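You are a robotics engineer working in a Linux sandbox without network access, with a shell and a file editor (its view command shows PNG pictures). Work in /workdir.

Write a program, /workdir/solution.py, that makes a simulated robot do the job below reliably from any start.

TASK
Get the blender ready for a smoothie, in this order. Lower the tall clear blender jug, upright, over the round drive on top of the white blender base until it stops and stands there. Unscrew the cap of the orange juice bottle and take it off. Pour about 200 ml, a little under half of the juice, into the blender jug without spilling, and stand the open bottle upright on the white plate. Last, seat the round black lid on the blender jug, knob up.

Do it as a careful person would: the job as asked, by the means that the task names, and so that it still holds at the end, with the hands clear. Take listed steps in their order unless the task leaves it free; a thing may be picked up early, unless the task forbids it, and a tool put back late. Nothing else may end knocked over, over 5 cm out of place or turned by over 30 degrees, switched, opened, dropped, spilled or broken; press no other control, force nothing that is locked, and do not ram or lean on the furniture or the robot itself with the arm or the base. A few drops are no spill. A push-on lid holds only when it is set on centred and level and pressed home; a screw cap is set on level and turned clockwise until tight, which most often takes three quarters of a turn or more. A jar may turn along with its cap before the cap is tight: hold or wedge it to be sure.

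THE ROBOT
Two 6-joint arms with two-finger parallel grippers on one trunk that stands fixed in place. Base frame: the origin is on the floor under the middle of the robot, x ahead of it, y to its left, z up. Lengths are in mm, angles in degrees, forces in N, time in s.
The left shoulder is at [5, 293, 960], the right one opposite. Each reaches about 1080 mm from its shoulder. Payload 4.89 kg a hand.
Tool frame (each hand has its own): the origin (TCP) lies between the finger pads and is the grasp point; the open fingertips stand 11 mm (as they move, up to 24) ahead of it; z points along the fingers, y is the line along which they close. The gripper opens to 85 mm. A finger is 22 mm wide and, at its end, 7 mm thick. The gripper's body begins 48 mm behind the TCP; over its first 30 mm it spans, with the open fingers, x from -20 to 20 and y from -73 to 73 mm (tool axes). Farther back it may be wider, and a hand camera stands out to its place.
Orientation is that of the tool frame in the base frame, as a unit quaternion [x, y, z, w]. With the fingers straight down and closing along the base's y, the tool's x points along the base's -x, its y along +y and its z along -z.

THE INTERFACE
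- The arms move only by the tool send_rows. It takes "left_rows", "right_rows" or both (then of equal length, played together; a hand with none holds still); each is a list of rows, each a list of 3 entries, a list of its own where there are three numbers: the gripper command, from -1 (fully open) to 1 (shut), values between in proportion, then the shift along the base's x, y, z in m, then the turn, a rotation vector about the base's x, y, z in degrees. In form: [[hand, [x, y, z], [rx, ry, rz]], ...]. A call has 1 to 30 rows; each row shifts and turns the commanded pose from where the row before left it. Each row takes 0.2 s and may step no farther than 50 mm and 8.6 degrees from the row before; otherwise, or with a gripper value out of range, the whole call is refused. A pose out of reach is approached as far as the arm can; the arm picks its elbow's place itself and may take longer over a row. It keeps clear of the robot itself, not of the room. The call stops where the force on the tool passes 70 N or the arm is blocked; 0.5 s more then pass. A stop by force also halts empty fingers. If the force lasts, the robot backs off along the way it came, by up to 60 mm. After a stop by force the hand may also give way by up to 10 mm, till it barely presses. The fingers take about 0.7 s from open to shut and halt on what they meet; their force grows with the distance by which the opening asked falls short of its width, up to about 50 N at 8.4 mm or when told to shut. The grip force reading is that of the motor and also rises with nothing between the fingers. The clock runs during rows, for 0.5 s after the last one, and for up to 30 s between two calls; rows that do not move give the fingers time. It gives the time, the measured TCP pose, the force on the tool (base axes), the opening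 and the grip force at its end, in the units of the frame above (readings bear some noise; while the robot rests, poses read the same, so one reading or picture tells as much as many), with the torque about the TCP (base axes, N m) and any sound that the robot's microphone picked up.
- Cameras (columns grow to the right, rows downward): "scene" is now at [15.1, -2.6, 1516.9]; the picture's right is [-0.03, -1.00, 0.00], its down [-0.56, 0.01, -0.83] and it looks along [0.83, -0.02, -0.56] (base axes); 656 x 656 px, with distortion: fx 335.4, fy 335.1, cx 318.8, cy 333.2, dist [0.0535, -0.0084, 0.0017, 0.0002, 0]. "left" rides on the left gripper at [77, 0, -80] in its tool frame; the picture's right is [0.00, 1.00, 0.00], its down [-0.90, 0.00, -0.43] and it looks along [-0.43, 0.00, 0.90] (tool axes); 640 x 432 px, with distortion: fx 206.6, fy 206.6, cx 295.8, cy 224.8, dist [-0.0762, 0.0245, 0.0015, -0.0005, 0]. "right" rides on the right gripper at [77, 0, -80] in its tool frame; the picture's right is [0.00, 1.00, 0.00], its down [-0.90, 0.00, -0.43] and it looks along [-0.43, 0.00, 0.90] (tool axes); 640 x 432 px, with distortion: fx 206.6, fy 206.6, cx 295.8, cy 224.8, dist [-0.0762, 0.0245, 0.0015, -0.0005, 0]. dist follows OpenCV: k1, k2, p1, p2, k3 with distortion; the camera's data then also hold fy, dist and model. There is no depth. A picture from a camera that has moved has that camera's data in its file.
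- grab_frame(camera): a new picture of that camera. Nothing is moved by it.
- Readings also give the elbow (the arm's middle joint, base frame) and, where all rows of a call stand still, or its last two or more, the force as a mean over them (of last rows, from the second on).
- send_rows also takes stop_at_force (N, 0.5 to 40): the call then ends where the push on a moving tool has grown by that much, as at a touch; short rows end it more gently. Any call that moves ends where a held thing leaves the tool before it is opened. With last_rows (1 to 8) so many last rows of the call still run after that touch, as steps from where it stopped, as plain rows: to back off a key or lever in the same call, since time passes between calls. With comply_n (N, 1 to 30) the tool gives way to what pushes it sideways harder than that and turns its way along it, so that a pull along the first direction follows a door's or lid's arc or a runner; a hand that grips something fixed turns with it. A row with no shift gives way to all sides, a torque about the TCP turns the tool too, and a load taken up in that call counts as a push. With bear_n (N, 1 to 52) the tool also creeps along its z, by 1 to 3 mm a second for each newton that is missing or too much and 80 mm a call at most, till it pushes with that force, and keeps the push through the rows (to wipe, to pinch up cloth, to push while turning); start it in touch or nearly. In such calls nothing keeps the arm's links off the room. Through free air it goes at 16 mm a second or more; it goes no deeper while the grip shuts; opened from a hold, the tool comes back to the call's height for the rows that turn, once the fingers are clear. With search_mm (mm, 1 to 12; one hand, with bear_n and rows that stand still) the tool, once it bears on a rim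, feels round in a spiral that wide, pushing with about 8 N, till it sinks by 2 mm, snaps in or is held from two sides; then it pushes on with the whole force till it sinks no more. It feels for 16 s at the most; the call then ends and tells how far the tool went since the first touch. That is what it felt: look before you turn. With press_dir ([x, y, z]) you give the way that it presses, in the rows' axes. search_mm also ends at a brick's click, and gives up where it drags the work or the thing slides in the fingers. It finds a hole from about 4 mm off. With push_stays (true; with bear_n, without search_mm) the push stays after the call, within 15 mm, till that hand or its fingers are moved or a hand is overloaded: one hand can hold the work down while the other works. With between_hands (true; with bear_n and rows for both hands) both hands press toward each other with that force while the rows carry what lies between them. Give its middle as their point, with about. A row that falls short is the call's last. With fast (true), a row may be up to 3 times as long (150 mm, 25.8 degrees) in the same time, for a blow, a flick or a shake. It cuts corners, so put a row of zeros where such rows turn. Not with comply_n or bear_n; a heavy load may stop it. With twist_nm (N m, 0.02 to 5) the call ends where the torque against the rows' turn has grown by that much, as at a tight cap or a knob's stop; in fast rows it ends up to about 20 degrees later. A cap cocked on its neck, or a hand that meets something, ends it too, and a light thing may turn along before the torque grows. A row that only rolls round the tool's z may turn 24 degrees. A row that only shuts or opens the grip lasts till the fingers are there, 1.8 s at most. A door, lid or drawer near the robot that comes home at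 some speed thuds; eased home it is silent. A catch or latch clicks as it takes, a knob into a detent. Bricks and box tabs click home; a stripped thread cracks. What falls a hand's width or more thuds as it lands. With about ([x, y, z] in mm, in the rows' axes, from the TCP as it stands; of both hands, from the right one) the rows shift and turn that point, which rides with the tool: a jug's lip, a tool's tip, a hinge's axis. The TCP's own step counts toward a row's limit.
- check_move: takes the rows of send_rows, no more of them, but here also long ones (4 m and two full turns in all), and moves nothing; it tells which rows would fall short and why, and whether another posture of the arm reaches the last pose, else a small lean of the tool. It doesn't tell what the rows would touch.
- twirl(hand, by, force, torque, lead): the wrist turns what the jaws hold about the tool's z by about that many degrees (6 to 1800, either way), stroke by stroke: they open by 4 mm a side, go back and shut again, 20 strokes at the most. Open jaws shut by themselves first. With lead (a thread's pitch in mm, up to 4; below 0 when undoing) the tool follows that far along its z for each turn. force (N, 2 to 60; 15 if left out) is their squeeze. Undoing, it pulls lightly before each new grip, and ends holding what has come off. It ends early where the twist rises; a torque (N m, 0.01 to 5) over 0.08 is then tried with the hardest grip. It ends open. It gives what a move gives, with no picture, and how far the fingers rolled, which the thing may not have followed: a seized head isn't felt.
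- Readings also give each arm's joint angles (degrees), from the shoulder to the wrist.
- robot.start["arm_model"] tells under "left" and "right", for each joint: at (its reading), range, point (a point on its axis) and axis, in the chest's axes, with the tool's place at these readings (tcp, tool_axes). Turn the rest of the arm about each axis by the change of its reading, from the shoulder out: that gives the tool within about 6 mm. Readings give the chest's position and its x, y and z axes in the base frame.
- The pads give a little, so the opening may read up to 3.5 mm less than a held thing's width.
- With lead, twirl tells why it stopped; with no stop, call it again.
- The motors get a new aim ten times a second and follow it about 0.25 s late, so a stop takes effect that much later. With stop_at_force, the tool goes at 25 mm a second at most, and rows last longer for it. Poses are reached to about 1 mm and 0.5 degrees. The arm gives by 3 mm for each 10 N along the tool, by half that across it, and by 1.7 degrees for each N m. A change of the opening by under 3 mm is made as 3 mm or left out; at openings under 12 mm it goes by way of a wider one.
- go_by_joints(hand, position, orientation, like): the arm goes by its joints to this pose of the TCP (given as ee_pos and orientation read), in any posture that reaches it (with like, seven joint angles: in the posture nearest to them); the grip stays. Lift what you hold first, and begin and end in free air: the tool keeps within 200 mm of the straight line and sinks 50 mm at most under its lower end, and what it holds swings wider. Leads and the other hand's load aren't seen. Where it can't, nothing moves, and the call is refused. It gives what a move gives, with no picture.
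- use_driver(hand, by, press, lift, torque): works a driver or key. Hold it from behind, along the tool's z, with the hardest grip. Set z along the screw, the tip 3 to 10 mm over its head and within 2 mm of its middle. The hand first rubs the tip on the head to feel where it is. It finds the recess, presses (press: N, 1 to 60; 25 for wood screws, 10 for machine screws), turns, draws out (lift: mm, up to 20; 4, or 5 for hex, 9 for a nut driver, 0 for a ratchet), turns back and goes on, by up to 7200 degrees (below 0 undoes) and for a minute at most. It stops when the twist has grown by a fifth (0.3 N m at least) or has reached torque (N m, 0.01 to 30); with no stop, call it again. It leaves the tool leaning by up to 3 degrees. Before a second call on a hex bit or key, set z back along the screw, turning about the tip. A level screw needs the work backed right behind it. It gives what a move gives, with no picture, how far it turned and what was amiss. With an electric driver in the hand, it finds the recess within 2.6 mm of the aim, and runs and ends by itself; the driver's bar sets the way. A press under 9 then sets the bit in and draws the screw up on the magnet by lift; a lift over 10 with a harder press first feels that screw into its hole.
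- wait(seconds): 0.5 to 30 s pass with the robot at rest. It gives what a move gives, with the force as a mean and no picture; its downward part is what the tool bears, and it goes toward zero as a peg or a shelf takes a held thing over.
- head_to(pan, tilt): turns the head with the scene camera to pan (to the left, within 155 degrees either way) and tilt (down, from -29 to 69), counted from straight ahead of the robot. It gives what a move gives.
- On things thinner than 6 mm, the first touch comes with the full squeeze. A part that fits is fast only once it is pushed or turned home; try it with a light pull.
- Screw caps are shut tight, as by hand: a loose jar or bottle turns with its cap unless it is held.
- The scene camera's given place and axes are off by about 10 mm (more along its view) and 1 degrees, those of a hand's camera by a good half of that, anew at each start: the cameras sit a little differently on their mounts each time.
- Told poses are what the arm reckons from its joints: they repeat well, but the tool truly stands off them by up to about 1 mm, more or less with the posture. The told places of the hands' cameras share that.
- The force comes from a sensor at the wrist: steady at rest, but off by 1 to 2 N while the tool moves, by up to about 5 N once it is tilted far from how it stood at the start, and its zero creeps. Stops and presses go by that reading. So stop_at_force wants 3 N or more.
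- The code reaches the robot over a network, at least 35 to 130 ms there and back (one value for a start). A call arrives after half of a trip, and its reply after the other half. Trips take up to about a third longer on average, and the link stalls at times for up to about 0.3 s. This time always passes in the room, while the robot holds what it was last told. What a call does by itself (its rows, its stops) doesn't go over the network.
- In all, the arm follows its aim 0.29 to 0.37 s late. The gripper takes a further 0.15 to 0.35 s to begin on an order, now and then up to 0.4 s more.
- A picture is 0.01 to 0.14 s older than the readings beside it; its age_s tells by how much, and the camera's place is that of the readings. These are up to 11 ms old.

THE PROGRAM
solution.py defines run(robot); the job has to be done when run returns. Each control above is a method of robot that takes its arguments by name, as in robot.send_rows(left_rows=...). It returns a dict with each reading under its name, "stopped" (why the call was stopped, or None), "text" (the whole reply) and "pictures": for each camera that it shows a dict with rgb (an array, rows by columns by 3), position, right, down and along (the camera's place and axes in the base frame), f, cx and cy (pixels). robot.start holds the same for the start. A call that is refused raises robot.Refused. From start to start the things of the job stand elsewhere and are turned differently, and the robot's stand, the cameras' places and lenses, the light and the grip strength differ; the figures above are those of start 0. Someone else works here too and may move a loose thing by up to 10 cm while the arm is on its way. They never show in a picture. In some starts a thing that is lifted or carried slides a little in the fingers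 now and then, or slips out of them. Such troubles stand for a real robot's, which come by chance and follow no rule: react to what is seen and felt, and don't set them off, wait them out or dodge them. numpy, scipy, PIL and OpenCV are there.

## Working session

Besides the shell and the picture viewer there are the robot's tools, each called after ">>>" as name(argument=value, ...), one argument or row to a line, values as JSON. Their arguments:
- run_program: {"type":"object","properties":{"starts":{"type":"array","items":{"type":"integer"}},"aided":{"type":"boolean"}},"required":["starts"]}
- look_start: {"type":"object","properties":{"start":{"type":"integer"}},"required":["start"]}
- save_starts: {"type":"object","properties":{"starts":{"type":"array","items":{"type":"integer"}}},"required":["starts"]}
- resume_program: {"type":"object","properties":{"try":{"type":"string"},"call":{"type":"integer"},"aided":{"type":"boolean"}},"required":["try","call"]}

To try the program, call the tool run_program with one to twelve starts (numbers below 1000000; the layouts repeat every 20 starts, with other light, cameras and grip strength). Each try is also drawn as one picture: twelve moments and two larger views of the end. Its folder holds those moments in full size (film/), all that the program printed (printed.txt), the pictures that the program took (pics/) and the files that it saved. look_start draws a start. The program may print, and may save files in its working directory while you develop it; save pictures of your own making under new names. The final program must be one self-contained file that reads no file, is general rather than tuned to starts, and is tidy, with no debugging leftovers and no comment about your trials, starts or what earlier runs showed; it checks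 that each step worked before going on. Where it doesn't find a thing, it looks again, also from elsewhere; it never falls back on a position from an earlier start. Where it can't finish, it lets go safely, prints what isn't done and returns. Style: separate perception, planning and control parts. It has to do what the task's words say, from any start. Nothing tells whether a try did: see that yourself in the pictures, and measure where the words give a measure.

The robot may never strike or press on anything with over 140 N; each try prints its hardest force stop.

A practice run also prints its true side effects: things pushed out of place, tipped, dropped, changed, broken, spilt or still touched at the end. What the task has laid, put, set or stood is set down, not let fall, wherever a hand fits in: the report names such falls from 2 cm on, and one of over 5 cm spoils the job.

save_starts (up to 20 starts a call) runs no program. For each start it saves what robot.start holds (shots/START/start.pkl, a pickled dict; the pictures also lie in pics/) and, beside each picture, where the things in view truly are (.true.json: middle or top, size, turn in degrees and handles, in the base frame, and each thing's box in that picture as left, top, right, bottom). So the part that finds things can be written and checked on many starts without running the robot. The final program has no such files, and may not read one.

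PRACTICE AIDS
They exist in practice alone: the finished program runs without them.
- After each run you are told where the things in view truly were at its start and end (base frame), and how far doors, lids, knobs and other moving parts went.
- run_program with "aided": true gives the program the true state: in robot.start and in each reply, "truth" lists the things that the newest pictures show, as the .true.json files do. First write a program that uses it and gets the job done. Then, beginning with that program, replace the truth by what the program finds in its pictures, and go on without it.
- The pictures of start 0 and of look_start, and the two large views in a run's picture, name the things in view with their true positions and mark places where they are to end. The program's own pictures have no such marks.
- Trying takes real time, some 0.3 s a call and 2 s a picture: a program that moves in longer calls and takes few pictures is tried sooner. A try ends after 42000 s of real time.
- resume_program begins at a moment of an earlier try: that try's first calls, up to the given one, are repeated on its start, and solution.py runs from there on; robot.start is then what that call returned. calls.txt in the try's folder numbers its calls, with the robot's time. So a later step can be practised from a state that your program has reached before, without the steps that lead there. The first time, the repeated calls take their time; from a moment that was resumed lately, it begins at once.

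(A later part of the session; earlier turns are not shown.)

```bash
cd /workdir; ls; wc -l src/*.py dev/*.py; cat src/a_geometry.py src/a2_shapes.py src/b1_view.py
```

```text
dev
pics
runs
shots
solution.py
src
start0
view
   40 src/a2_shapes.py
   88 src/a_geometry.py
  137 src/b1_view.py
   95 src/b2_things.py
   52 src/c1_arm.py
   91 src/c2_space.py
  109 src/c3_planner.py
   44 dev/ba.py
   25 dev/cam.py
   16 dev/e1.py
   30 dev/e2.py
   25 dev/e3.py
   23 dev/e4.py
   28 dev/e5.py
   11 dev/e6.py
   38 dev/kin.py
   23 dev/lib.py
   12 dev/list.py
   42 dev/lm.py
   11 dev/mont.py
   17 dev/ov.py
   30 dev/room.py
   53 dev/sil.py
   56 dev/sil2.py
    5 dev/survey.py
   32 dev/t_arm.py
   17 dev/t_find.py
    8 dev/t_h.py
   18 dev/t_h2.py
    9 dev/t_h3.py
   33 dev/t_h4.py
    9 dev/t_lid.py
    9 dev/t_lr.py
   10 dev/t_mount.py
   16 dev/t_noise.py
   18 dev/t_ov.py
   20 dev/t_shape.py
   18 dev/t_survey.py
   42 dev/xlib.py
 1360 total
"""Get the blender ready: jug on the base, cap off, 200 ml of juice in, bottle on the plate, lid on.

The left hand handles the jug, the cap and the lid; the right hand holds and pours the bottle.
The file has five parts: shapes and geometry, perception, planning, control, and the job itself.
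Lengths are in mm, angles in degrees, forces in N and volumes in ml; places are in the base frame.
"""
import itertools
from collections import namedtuple
from functools import cached_property

import numpy as np
from scipy import ndimage, optimize
from scipy.spatial.transform import Rotation

# ======================================================================================
# Shapes and geometry
# ======================================================================================

UP = np.array([0.0, 0.0, 1.0])


class Trouble(Exception):
    """A step cannot be done; the text says why."""


def heading(angle):
    """Level unit vector(s) at this angle to the left of straight ahead."""
    angle = np.radians(angle)
    return np.stack([np.cos(angle), np.sin(angle), np.zeros_like(angle)], axis=-1)


def bearing(vector):
    return float(np.degrees(np.arctan2(vector[1], vector[0])))


def wrap(angle):
    return (angle + 180.0) % 360.0 - 180.0


def unit(vectors):
    return vectors / np.linalg.norm(vectors, axis=-1, keepdims=True)


def at_height(place, z):
    return np.array([place[0], place[1], z], float)


def apart(a, b):
    """Level distance between two places."""
    return float(np.hypot(a[0] - b[0], a[1] - b[1]))


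def grid(xs, ys, zs):
    """All places with these coordinates, indexed by x, y and z."""
    return np.stack(np.meshgrid(xs, ys, zs, indexing="ij"), axis=-1).astype(float)


def turn(axis, angle):
    return Rotation.from_rotvec(np.radians(angle) * unit(np.asarray(axis, float))).as_matrix()


def tool_axes(yaw, pitch):
    """Tool axes with the fingers pointing along yaw and down by pitch, the camera underneath."""
    return turn(UP, yaw) @ turn([0, 1, 0], pitch - 90) @ np.diag([-1.0, 1.0, -1.0])


class Pose(namedtuple("Pose", "p R")):
    """A place and a set of axes (the columns of R)."""

    def moved(self, shift):
        return Pose(self.p + shift, self.R)

    def outer(self, points):
        """Own coordinates to the base frame."""
        return self.p + np.asarray(points) @ self.R.T

    def inner(self, points):
        """Base frame to own coordinates."""
        return (np.asarray(points) - self.p) @ self.R


def between(start, end, step, twist):
    """Poses on the straight way from start (left out) to end, in steps no larger than given."""
    rotvec = Rotation.from_matrix(end.R @ start.R.T).as_rotvec()
    count = int(max(np.linalg.norm(end.p - start.p) / step, np.degrees(np.linalg.norm(rotvec)) / twist)) + 1
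    shares = np.arange(1, count + 1)[:, None] / count
    turns = Rotation.from_rotvec(shares * rotvec).as_matrix() @ start.R
    return [Pose(p, R) for p, R in zip(start.p + shares * (end.p - start.p), turns)]


# The kitchen, from the counter's front corner at the side wall: x into the counter, y from the wall.
COUNTER_Z, COUNTER_THICK, FAR = 930.0, 30.0, 3000.0
FURNITURE = {
    "counter": ([0, -FAR, 0], [FAR, FAR, COUNTER_Z]),
    "side wall": ([-FAR, -FAR, 0], [FAR, 0, FAR]),
    "pinboard": ([-FAR, -FAR, 1230], [0, 20, FAR]),
    "back wall": ([640, -FAR, 0], [FAR, FAR, FAR]),
    "cupboard": ([325, 620, 1510], [FAR, FAR, FAR]),
    "airer": ([-FAR, 400, 0], [-690, 900, 1340]),
    "bread bin": ([250, 0, 0], [FAR, 420, 1130]),
    "sandwich press": ([175, 815, 0], [FAR, FAR, 1050]),
    "beaker": ([35, 1110, 0], [FAR, FAR, 1045]),
    "air fryer": ([60, 1220, 0], [FAR, FAR, 1270]),
}

# The things of the job. Heights count from each thing's foot.
JUG_HEIGHT, JUG_RADIUS, JUG_WALL, JUG_WEIGHT = 206.5, 68.5, 3.0, 7.0
COLLAR_RADIUS, COLLAR_HEIGHT = 50.0, 28.0
HUB_RADIUS, HUB_HEIGHT = 29.5, 29.0
HANDLE = np.array([[76, 181], [94, 179], [106, 168], [107, 150], [107, 130], [107, 110], [105, 92], [92, 83], [76, 77]])
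HANDLE_THICK = 16.5
BASE_HEIGHT, BASE_RADIUS, DRIVE_RADIUS = 150.0, 78.0, 14.6
BOTTLE_HEIGHT, BOTTLE_RADIUS, NECK_RADIUS = 198.0, 35.0, 17.0
CAP_TOP, CAP_HEIGHT, CAP_RADIUS = 201.0, 16.0, 20.0
PLATE_RADIUS, PLATE_HEIGHT, PLATE_FLOOR = 100.0, 20.5, 6.0
LID_RADIUS, LID_EDGE, LID_PLUG, LID_HEIGHT, KNOB_RADIUS, KNOB_HEIGHT = 72.5, 26.0, 12.0, 40.0, 24.0, 12.0

Jug = namedtuple("Jug", "foot handle")


def handle_points(jug):
    """The middle line of the handle, from its upper end."""
    return jug.foot + HANDLE[:, :1] * heading(jug.handle)[..., None, :] + HANDLE[:, 1:] * UP


def fingertip(gap):
    """How far the fingertips stand ahead of the TCP at this opening."""
    return 24.0 - 57.0 * (1 - np.sqrt(1 - ((gap / 2 - 6) / 57.0) ** 2))


# ======================================================================================
# Perception
# ======================================================================================

class View:
    """One picture with its camera, read at places given in the base frame.

    mount corrects the told camera pose: a shift and a rotation vector in the camera's own axes.
    Places in the picture are complex numbers, column + 1j * row.
    """

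    def __init__(self, picture, mount=np.zeros(6)):
        axes = Rotation.from_matrix(np.array([picture["right"], picture["down"], picture["along"]]).T)
        told = Pose(np.array(picture["position"], float), axes.as_matrix())
        self.pose = Pose(told.outer(mount[:3]), (axes * Rotation.from_rotvec(mount[3:], degrees=True)).as_matrix())
        self.picture = picture

    @cached_property
    def colour(self):
        return ndimage.gaussian_filter(self.picture["rgb"].astype(np.float32), (0.7, 0.7, 0))

    @cached_property
    def light(self):
        return self.colour.mean(axis=2)

    @cached_property
    def orange(self):
        """About 1 on juice, label and cap, and about 0 on white, grey and black things."""
        red, blue = self.colour[..., 0], self.colour[..., 2]
        return np.clip((red - blue - 0.3 * red - 6) / (0.3 * red + 20), 0, 1)

    @cached_property
    def light_edges(self):
        return self.edges(self.light, 1.5)

    @cached_property
    def orange_edges(self):
        return self.edges(self.colour[..., 0] - self.colour[..., 2], 6.0)

    @staticmethod
    def edges(image, floor):
        """The gradient, scaled so that it is about 1 long on every edge that is steeper than floor."""
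        down, right = np.gradient(ndimage.gaussian_filter(image, 0.5))
        return (right + 1j * down) / (ndimage.maximum_filter(np.hypot(right, down), 5) + floor)

    def pixels(self, points):
        local = self.pose.inner(points)
        depth = np.maximum(local[..., 2], 1e-3)
        x, y = local[..., 0] / depth, local[..., 1] / depth
        k1, k2, p1, p2, k3 = self.picture["dist"]
        r2 = np.minimum(x * x + y * y, 4.0)
        scale = 1 + r2 * (k1 + r2 * (k2 + r2 * k3))
        column = self.picture["f"] * (x * scale + 2 * p1 * x * y + p2 * (r2 + 2 * x * x)) + self.picture["cx"]
        row = self.picture["fy"] * (y * scale + 2 * p2 * x * y + p1 * (r2 + 2 * y * y)) + self.picture["cy"]
        return column + 1j * row

    @staticmethod
    def read(image, pixels, outside=0.0):
        return ndimage.map_coordinates(image, [pixels.imag, pixels.real], order=1, cval=outside)

    def at(self, image, points):
        return self.read(image, self.pixels(points))

    def course(self, points, tangents):
        """Where a curve's points lie in the picture, and the curve's direction there."""
        pixels = self.pixels(points)
        step = self.pixels(points + 0.1 * unit(tangents)) - pixels
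        return pixels, step / (np.abs(step) + 1e-9)

    def step(self, edges, points, tangents):
        """How clearly an edge follows a curve: 1 if the picture is higher on its left, -1 if on its right."""
        pixels, direction = self.course(points, tangents)
        gradient = self.read(edges, pixels) / (direction + 1e-9)
        return -gradient.imag * np.abs(gradient.imag) / (np.abs(gradient) + 1e-6)

    def line(self, points, tangents, width):
        """How clearly a line of this width (mm) follows a curve: 1 for a pale one, -1 for a dark one."""
        pixels, direction = self.course(points, tangents)
        half = np.maximum(0.5 * width * self.picture["f"] / np.linalg.norm(points - self.pose.p, axis=-1), 1.2)
        left, right = ((self.read(self.light_edges, pixels + side * 1j * half * direction) / (direction + 1e-9)).imag
                       for side in (-1, 1))
        return np.maximum(np.minimum(left, -right), 0) - np.maximum(np.minimum(-left, right), 0)


def find_room(view):
    """The room's frame, from the counter's front edge and its end at the side wall, in the head's picture."""
    light = np.log(view.light + 10)

    def sharpest_drop(offsets, points, width):
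        profile = view.at(light, points)
        drop = ndimage.uniform_filter1d(np.clip(profile[:-width] - profile[width:], -1, 2).mean(axis=1), width - 1)
        return offsets[drop.argmax() + width // 2], drop.max()

    xs, ys = np.arange(300, 700, 2.0), np.arange(-900, -400, 2.0)
    front, front_drop = sharpest_drop(xs, grid(xs, np.arange(-400, 500, 15.0), [COUNTER_Z - COUNTER_THICK])[:, :, 0], 6)
    wall, wall_drop = sharpest_drop(ys, grid(front + np.arange(20, 240, 6.0), ys, [COUNTER_Z])[:, :, 0].swapaxes(0, 1), 4)
    if min(front_drop, wall_drop) < 0.3:
        return None
    return Pose(np.array([front, wall, 0.0]), np.eye(3))


# Straight stretches of the open gripper's outline as its own camera sees it: one side, tool frame, dark to the right.
GRIPPER_EDGES = np.array([
    [[9.8, -46.7, 7.4], [9.5, -42.6, 7.6]], [[8.0, -42.7, 9.25], [-8.0, -42.6, 9.2]],
    [[-11.1, -42.7, 4.6], [-11.1, -42.7, -24.5]], [[12.85, -70.1, -65.8], [12.3, -73.25, -44.7]],
    [[-11.8, -61.6, -44.8], [-12.1, -60.2, -57.8]], [[17.4, -29.65, -68.6], [17.3, -37.45, -59.45]],
    [[10.65, -14.3, -50.25], [10.5, -8.8, -50.15]], [[10.45, -6.2, -50.6], [10.45, -1.8, -51.8]],
    [[7.0, -55.85, -22.2], [6.85, -55.9, -4.6]], [[7.0, -65.45, -34.35], [7.15, -60.75, -32.75]]])


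def find_mount(picture, tool):
    """How a hand's camera really sits, from the outline of its open gripper against a pale background."""
    ends = tool.outer(np.concatenate([GRIPPER_EDGES, GRIPPER_EDGES[:, ::-1] * [1, -1, 1]]))
    tangents = np.repeat(ends[:, 1] - ends[:, 0], 8, axis=0)
    points = np.repeat(ends[:, 0], 8, axis=0) + np.tile(np.linspace(0, 1, 8), len(ends))[:, None] * tangents
    view = View(picture)
    blurred = view.edges(ndimage.gaussian_filter(view.light, 3), 2.0)
    shifts = grid(*3 * [np.arange(-15, 16, 1.5)]).reshape(-1, 3)
    fits = view.step(blurred, points - (shifts @ view.pose.R.T)[:, None], tangents).sum(axis=1)
    mount = np.r_[shifts[fits.argmax()], 0, 0, 0]
    for reach in (7, 5, 3, 3):
        pixels, direction = View(picture, mount).course(points, tangents)
        offsets = np.arange(-reach, reach + 0.1, 0.25)
        profile = view.read(view.light, pixels[:, None] + 1j * direction[:, None] * offsets, np.nan)
        fall = np.nan_to_num(-np.gradient(profile, axis=1))
        weight = np.maximum(fall - 0.5 * fall.max(axis=1, keepdims=True), 0) + 1e-9
        found = pixels + 1j * direction * (weight @ offsets) / weight.sum(axis=1)
        clear = (fall.max(axis=1) > 2) & np.isfinite(profile).all(axis=1)

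        def misfit(trial):
            gaps = ((View(picture, trial).pixels(points) - found) / direction).imag[clear]
            return np.r_[gaps, trial / [10, 10, 10, 1, 1, 1]]

        mount = optimize.least_squares(misfit, mount, loss="soft_l1", f_scale=0.3).x
    return mount if np.sum(np.abs(misfit(mount)) < 0.7) > 0.5 * len(points) else None
```

```bash
cd /workdir; cat src/b2_things.py src/c1_arm.py src/c2_space.py src/c3_planner.py
```

```text
def circle(feet, radius, height, count=32):
    """Points and anticlockwise tangents of a level circle above each of the feet."""
    angles = np.arange(count) * 360.0 / count
    return feet[..., None, :] + radius * heading(angles) + height * UP, heading(angles + 90)


def facing(view, points, tangents):
    """Which points of a circle lie on the side of an upright cylinder that faces the camera."""
    return np.sum(np.cross(tangents, UP) * (view.pose.p - points), axis=-1) > 0


def flanks(view, feet, radius, heights):
    """Points and tangents of an upright cylinder's two outline edges, with the cylinder on their left."""
    toward = view.pose.p - feet
    angle = np.degrees(np.arctan2(toward[..., 1], toward[..., 0]))[..., None]
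    spread = np.degrees(np.arccos(np.minimum(radius / np.hypot(toward[..., 0], toward[..., 1]), 1)))[..., None]
    sides = np.repeat([1.0, -1.0], len(heights))
    points = feet[..., None, :] + radius * heading(angle + sides * spread) + np.tile(heights, 2)[:, None] * UP
    return points, sides[:, None] * UP


def plate_match(view, feet):
    return view.step(view.light_edges, *circle(feet, PLATE_RADIUS, PLATE_HEIGHT, 48)).mean(axis=-1)


def drive_match(view, feet):
    edge = -view.step(view.light_edges, *circle(feet, DRIVE_RADIUS, BASE_HEIGHT, 16)).mean(axis=-1)
    dark = view.at(view.light, circle(feet, 7, BASE_HEIGHT, 4)[0]).max(axis=-1)
    white = np.percentile(view.at(view.light, circle(feet, 38, BASE_HEIGHT, 12)[0]), 25, axis=-1)
    return edge * np.clip((white - dark) / (0.5 * white + 10), 0, 1)


def bottle_match(view, feet):
    top, bottom = circle(feet, CAP_RADIUS, CAP_TOP, 24), circle(feet, CAP_RADIUS, CAP_TOP - CAP_HEIGHT, 24)
    cap = np.where(facing(view, *top), view.step(view.orange_edges, *bottom), view.step(view.orange_edges, *top))
    body = view.step(view.orange_edges, *flanks(view, feet, BOTTLE_RADIUS, np.linspace(15, 105, 6)))
    inside = view.at(view.orange, circle(feet, 12, CAP_TOP, 6)[0]).mean(axis=-1)
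    return inside * (0.7 * np.maximum(cap, 0).mean(axis=-1) + 0.3 * np.maximum(body, 0).mean(axis=-1))


def hub_match(view, feet):
    return view.step(view.light_edges, *circle(feet, HUB_RADIUS, HUB_HEIGHT)).mean(axis=-1)


def rim_match(view, feet):
    return np.abs(view.line(*circle(feet, JUG_RADIUS, JUG_HEIGHT, 48), JUG_WALL)).mean(axis=-1)


def jug_match(view, feet):
    return 0.6 * hub_match(view, feet) + 0.6 * rim_match(view, feet)


def lid_match(view, feet):
    """The lid is as dark as the counter; what shows is its darker upright walls under its edge and its knob's."""
    fit = 0
    for radius, height, count in ((LID_RADIUS, LID_EDGE, 48), (KNOB_RADIUS, LID_HEIGHT, 24)):
        curve = circle(feet, radius, height, count)
        step = view.step(view.light_edges, *curve)
        fit += np.where(facing(view, *curve), 0.75 * step, 0.25 * np.abs(step)).mean(axis=-1)
    pale = np.median(view.at(view.light, circle(feet, 12, LID_HEIGHT, 5)[0]), axis=-1)
    return fit * np.clip((130 - pale) / 40, 0, 1)


def find_handle(views, foot):
    """Which way the jug's black handle points, and how clearly that way beats any other (2 is clear)."""
    angles = np.arange(-180, 180, 2.0)
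    line = handle_points(Jug(foot, angles))
    tangents = np.tile(np.diff(line, axis=1), (1, 3, 1))
    points = np.tile(line[:, :-1], (1, 3, 1)) + np.repeat([1 / 6, 1 / 2, 5 / 6], len(HANDLE) - 1)[:, None] * tangents
    fit = 0
    for view in views:
        left = 0.5 * HANDLE_THICK * unit(np.cross(tangents, points - view.pose.p))
        sides = np.array([view.step(view.light_edges, points + left, tangents),
                          -view.step(view.light_edges, points - left, tangents)])
        fit += (sides.min(axis=0) + sides.mean(axis=0) + np.abs(sides).min(axis=0)).mean(axis=-1)
    best = angles[fit.argmax()]
    return best, (fit.max() - fit[np.abs(wrap(angles - best)) > 20].max()) / (fit.std() + 1e-9)


def locate(match, views, centre, reach, rise=0.0):
    """The foot within reach of centre (along x, y) that the views bear out best, and how well they do."""
    def best(places):
        places = places.reshape(-1, 3)
        fit = np.concatenate([sum(match(view, part) for view in views)
                              for part in np.array_split(places, len(places) // 4000 + 1)])
        return places[fit.argmax()], fit.max() / len(views)

    step = np.clip(min(np.linalg.norm(view.pose.p - centre - 100 * UP) for view in views) / 100, 1.5, 4.0)
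    spans = np.r_[np.broadcast_to(reach, 2), rise] // step
    foot, fit = best(centre + step * grid(*(np.arange(-span, span + 1) for span in spans)))
    for size in (step / 3, step / 12):
        foot, fit = best(foot + size * grid(*(np.arange(-3, 4) if span else [0] for span in spans)))
    return foot, fit


# ======================================================================================
# Planning
# ======================================================================================

class ArmModel:
    """Closed-form kinematics of one arm in its elbow-up posture, and balls that cover its links."""

    def __init__(self, model, chest):
        real = [0, 1, 3, 4, 5, 6]
        point = np.array(model["point"])[real] + chest
        axis = np.array(model["axis"])[real]
        self.limits = np.array(model["range"])[real]
        self.base = point[0]
        self.side = np.sign(self.base[1])
        inward = -self.side * axis[1]
        self.upper = np.linalg.norm(np.cross(point[2] - point[1], inward))
        self.fore = np.linalg.norm(np.cross(point[3] - point[2], inward))
        self.offset = (point[4] - self.base) @ inward
        self.crank = abs((point[5] - point[4]) @ axis[4])
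        self.hand = (np.array(model["tcp"]) + chest - point[4]) @ np.array(model["tool_axes"][2])

    def solve(self, places, axes):
        """Joint angles (NaN out of reach) and the balls' centres and radii for many tool poses."""
        finger = axes[:, :, 2]
        wrist = places - self.hand * finger
        out = wrist - self.base
        with np.errstate(invalid="ignore"):
            swing = np.degrees(np.arctan2(out[:, 1], out[:, 0])
                               + self.side * np.arcsin(self.offset / np.hypot(out[:, 0], out[:, 1])))
            ahead, inward = heading(swing), heading(swing - self.side * 90)
            crank = unit(self.side * np.cross(inward, finger))
            root = wrist - self.crank * crank - self.offset * inward
            far, high = np.sum((root - self.base) * ahead, 1), root[:, 2] - self.base[2]
            bend = np.arccos((far ** 2 + high ** 2 - self.upper ** 2 - self.fore ** 2)
                             / (2 * self.upper * self.fore))
        lean = np.arctan2(far, high) - np.arctan2(self.fore * np.sin(bend), self.upper + self.fore * np.cos(bend))
        elbow = self.base + self.upper * (np.sin(lean)[:, None] * ahead + np.cos(lean)[:, None] * UP)
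        rise = np.arctan2(crank[:, 2], np.sum(crank * ahead, 1))
        roll = np.arctan2(np.sum(axes[:, :, 1] * crank, 1), -np.sum(axes[:, :, 0] * crank, 1))
        joints = np.degrees([lean, bend, lean + bend + rise,
                             np.arccos(np.sum(finger * inward, 1)), -self.side * roll]).T
        joints = np.column_stack([-self.side * swing, joints])
        links = [(self.base + 138 * inward, elbow + 138 * inward, 52, 6),
                 (elbow + 10 * inward, elbow + 150 * inward, 68, 3),
                 (elbow + 7 * inward, root + 7 * inward, 42, 8),
                 (root - 20 * inward, root + self.offset * inward, 48, 4),
                 (wrist - (self.crank + 25) * crank, wrist, 48, 4),
                 (wrist - 25 * finger, places - 135 * finger, 46, 4)]
        centres = np.stack([a + t * (b - a) for a, b, _, n in links for t in np.linspace(0, 1, n)], axis=1)
        return joints, centres, np.repeat([link[2] for link in links], [link[3] for link in links])


def hand_balls(gap):
    """Balls (x, y, z, radius in the tool frame) that cover a gripper and its camera."""
    balls = [(0, 0, -105, 38), (0, 0, -72, 27), (78, 0, -97, 23), (52, 0, -105, 14), (-42, 0, -105, 30)]
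    for side in (1, -1):
        balls += [(0, side * (gap / 2 + 3), fingertip(gap) - 10, 12), (0, side * (gap / 2 + 6), -15, 14),
                  (0, side * (gap / 2 + 16), -42, 17), (0, side * (gap / 4 + 34), -68, 19)]
    return np.array(balls, float)


def ring(centre, radius, count):
    return centre + radius * heading(np.arange(count) * 360.0 / count)


def sized(points, radius):
    points = np.atleast_2d(points)
    return np.column_stack([points, np.full(len(points), float(radius))])


def jug_balls(jug):
    return np.vstack([sized(ring(jug.foot + 12 * UP, COLLAR_RADIUS - 11, 12), 13),
                      sized(jug.foot + np.outer([65, 105, 145], UP), 65),
                      sized(ring(jug.foot + (JUG_HEIGHT - 12) * UP, JUG_RADIUS - 10, 16), 14),
                      sized(handle_points(jug), 12)])


def bottle_balls(foot):
    return np.vstack([sized(ring(foot + 10 * UP, BOTTLE_RADIUS - 10, 8), 11),
                      sized(foot + np.outer([40, 65, 90, 110, 128], UP), BOTTLE_RADIUS + 1),
                      sized(foot + 152 * UP, 28), sized(foot + np.outer([170, 186], UP), NECK_RADIUS + 2)])


def lid_balls(foot):
    return sized(ring(foot + 12 * UP, LID_RADIUS - 10, 16), 12)


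def held(pose, balls):
    """Balls given in the base frame, as they ride with a tool at this pose."""
    return np.column_stack([pose.inner(balls[:, :3]), balls[:, 3]])


def box_distance(points, low, high):
    beyond = np.maximum(np.asarray(low) - points, points - np.asarray(high))
    return np.linalg.norm(np.maximum(beyond, 0), axis=-1) + np.minimum(beyond.max(axis=-1), 0)


def post_distance(points, foot, radius, height):
    """Signed distance to an upright cylinder."""
    radial = np.linalg.norm(points[..., :2] - foot[:2], axis=-1) - radius
    axial = np.maximum(foot[2] - points[..., 2], points[..., 2] - foot[2] - height)
    return np.hypot(np.maximum(radial, 0), np.maximum(axial, 0)) + np.minimum(np.maximum(radial, axial), 0)


class World:
    """Where the room and the things are believed to be. A thing that is held or not found is None."""

    def __init__(self, room):
        self.room = room
        self.jug = self.base = self.bottle = self.plate = self.lid = self.cap = None

    def posts(self):
        """The standing things as named upright cylinders: foot, radius, height."""
        if self.jug is not None:
            yield "jug", self.jug.foot, COLLAR_RADIUS + 6, 45
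            yield "jug", self.jug.foot + 45 * UP, JUG_RADIUS, JUG_HEIGHT - 45
            for reach in (80, 110):
                yield "handle", self.jug.foot + reach * heading(self.jug.handle) + 60 * UP, 12, 126
        if self.base is not None:
            yield "base", self.base, BASE_RADIUS + 22, 115
            yield "base", self.base, BASE_RADIUS - 8, BASE_HEIGHT
        if self.bottle is not None:
            yield "bottle", self.bottle, BOTTLE_RADIUS + 1, 160
            yield "cap", self.bottle, CAP_RADIUS + 4, CAP_TOP
        if self.plate is not None:
            yield "plate", self.plate, PLATE_RADIUS + 1, PLATE_HEIGHT
        if self.lid is not None:
            yield "lid", self.lid, LID_RADIUS + 2, LID_EDGE + 6
            yield "lid", self.lid, KNOB_RADIUS + 2, LID_HEIGHT
        if self.cap is not None:
            yield "loose cap", self.cap, CAP_RADIUS, CAP_HEIGHT

    def distances(self, points):
        """Name and signed distance of every obstacle, for an array of points."""
        local = self.room.inner(points)
        for name, (low, high) in FURNITURE.items():
            yield name, box_distance(local, low, high)
        for name, foot, radius, height in self.posts():
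            yield name, post_distance(points, foot, radius, height)
        yield "trunk", box_distance(points, [-90, -520, 0], [170, 520, 810])
        yield "mast", post_distance(points, np.array([-30.0, 0, 0]), 65, 1620)


Leg = namedtuple("Leg", "poses gap load touching", defaults=(None, ()))
Leg.__doc__ = "A way through poses, the opening, the balls of what is held, and what the hand may come close to."


class Planner:
    """Judges and chooses ways for the hands."""

    AMPLE = 25.0

    def __init__(self, start, world):
        chest = np.array(start["chest position"])
        self.arms = {hand: ArmModel(start["arm_model"][hand], chest) for hand in ("left", "right")}
        self.world = world

    def body(self, hand, poses, gap, load=None):
        """Joint angles, balls' centres and radii, and how many of the balls belong to the arm."""
        places, axes = np.array([pose.p for pose in poses]), np.array([pose.R for pose in poses])
        joints, centres, radii = self.arms[hand].solve(places, axes)
        balls = hand_balls(gap) if load is None else np.vstack([hand_balls(gap), load])
        riding = places[:, None] + np.einsum("nij,kj->nki", axes, balls[:, :3])
        return joints, np.concatenate([centres, riding], axis=1), np.r_[radii, balls[:, 3]], len(radii)

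    def margins(self, hand, leg, other=None):
        """Room to spare along a leg, by what limits it: mm to obstacles, and joint play scaled alike."""
        poses = [leg.poses[0]]
        for pose in leg.poses[1:]:
            poses += between(poses[-1], pose, 20, 8)
        joints, centres, radii, links = self.body(hand, poses, leg.gap, leg.load)
        if np.isnan(joints).any():
            return {"reach": -1000.0}
        limits = self.arms[hand].limits.copy()
        limits[2, 0], limits[4] = 12, (20, 160)
        play = np.minimum(joints - limits[:, 0], limits[:, 1] - joints)
        margins = {"joints": 3 * play.min() if np.abs(np.diff(joints, axis=0)).max(initial=0) < 60 else -500.0}
        for name, distance in self.world.distances(centres):
            gaps = (distance - radii)[:, 1:links if name in leg.touching else None]
            margins[name] = min(margins.get(name, FAR), gaps.min())
        margins["own arm"] = self.ball_gap(centres[:, 18:], radii[18:], centres[:, :3], radii[:3] + 12)
        if other is not None:
            _, theirs, their_radii, their_links = self.body("left" if hand == "right" else "right", *other[:3])
            count = their_links + len(hand_balls(0)) if "load" in leg.touching else None
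            margins["other arm"] = self.ball_gap(centres, radii, theirs[:, :count], their_radii[:count])
        return margins

    @staticmethod
    def ball_gap(centres, radii, others, other_radii):
        spans = np.linalg.norm(centres[:, :, None] - others[:, None], axis=-1)
        return np.nanmin(spans - radii[:, None] - other_radii, initial=FAR)

    def clearance(self, hand, legs, other=None):
        least = FAR
        for leg in legs:
            least = min(least, *self.margins(hand, leg, other).values())
            if least < -50:
                break
        return least

    def choose(self, hand, options, what, other=None, need=0.0):
        """The best of (dislike, legs, plan) options: clearance up to AMPLE counts, less the dislike."""
        best = None
        for dislike, legs, plan in sorted(options, key=lambda option: option[0]):
            if best is not None and self.AMPLE - dislike <= best[0]:
                break
            clearance = self.clearance(hand, legs, other)
            merit = min(clearance, self.AMPLE) - dislike
            if clearance >= need and (best is None or merit > best[0]):
                best = merit, plan
        if best is None:
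            raise Trouble(f"there is no clear way {what}")
        return best[1]

    def route(self, hand, start, goal, gap, load=None, other=None):
        """Poses from start to goal that keep clear, by way of raised or drawn-back places if need be."""
        ends = min(self.clearance(hand, [Leg([pose], gap, load)], other) for pose in (start, goal))
        wanted = min(self.AMPLE, ends - 2)
        best = None
        for way in self.detours(start, goal, load is None):
            clearance = self.clearance(hand, [Leg([start] + way, gap, load)], other)
            if best is None or clearance > best[0] + 1:
                best = clearance, way
            if clearance >= wanted:
                break
        if best[0] < min(wanted, 3.0) or best[0] < -30:
            raise Trouble(f"there is no clear way for the {hand} hand")
        return best[1]

    def detours(self, start, goal, may_tilt):
        """Ways to the goal, shortest first."""
        front = self.world.room.p[0]
        top = max(start.p[2], goal.p[2])
        half = Rotation.from_matrix(goal.R @ start.R.T).as_rotvec() / 2
        midway = Rotation.from_rotvec(half).as_matrix() @ start.R
        ways = []
        for z, x in itertools.product(top + np.array([0, 40, 90, 150, 220]), front + np.array([FAR, 170, 90, 20])):
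            first, last = (np.array([min(pose.p[0], x), pose.p[1], z]) for pose in (start, goal))
            middle = (first + last) / 2
            ways += [[Pose(first, start.R), Pose(last, goal.R)], [Pose(first, start.R)], [Pose(last, goal.R)],
                     [Pose(middle, midway)], [Pose(first, goal.R)], [Pose(last, start.R)]]
            if may_tilt:
                steep = tool_axes(0, 70)
                ways += [[Pose(middle, steep)], [Pose(first, steep), Pose(last, steep)]]

        def length(way):
            places = [start.p] + [pose.p for pose in way] + [goal.p]
            return np.linalg.norm(np.diff(places, axis=0), axis=1).sum() + 10 * len(way)

        return [way + [goal] for way in [[]] + sorted(ways, key=length)]
```

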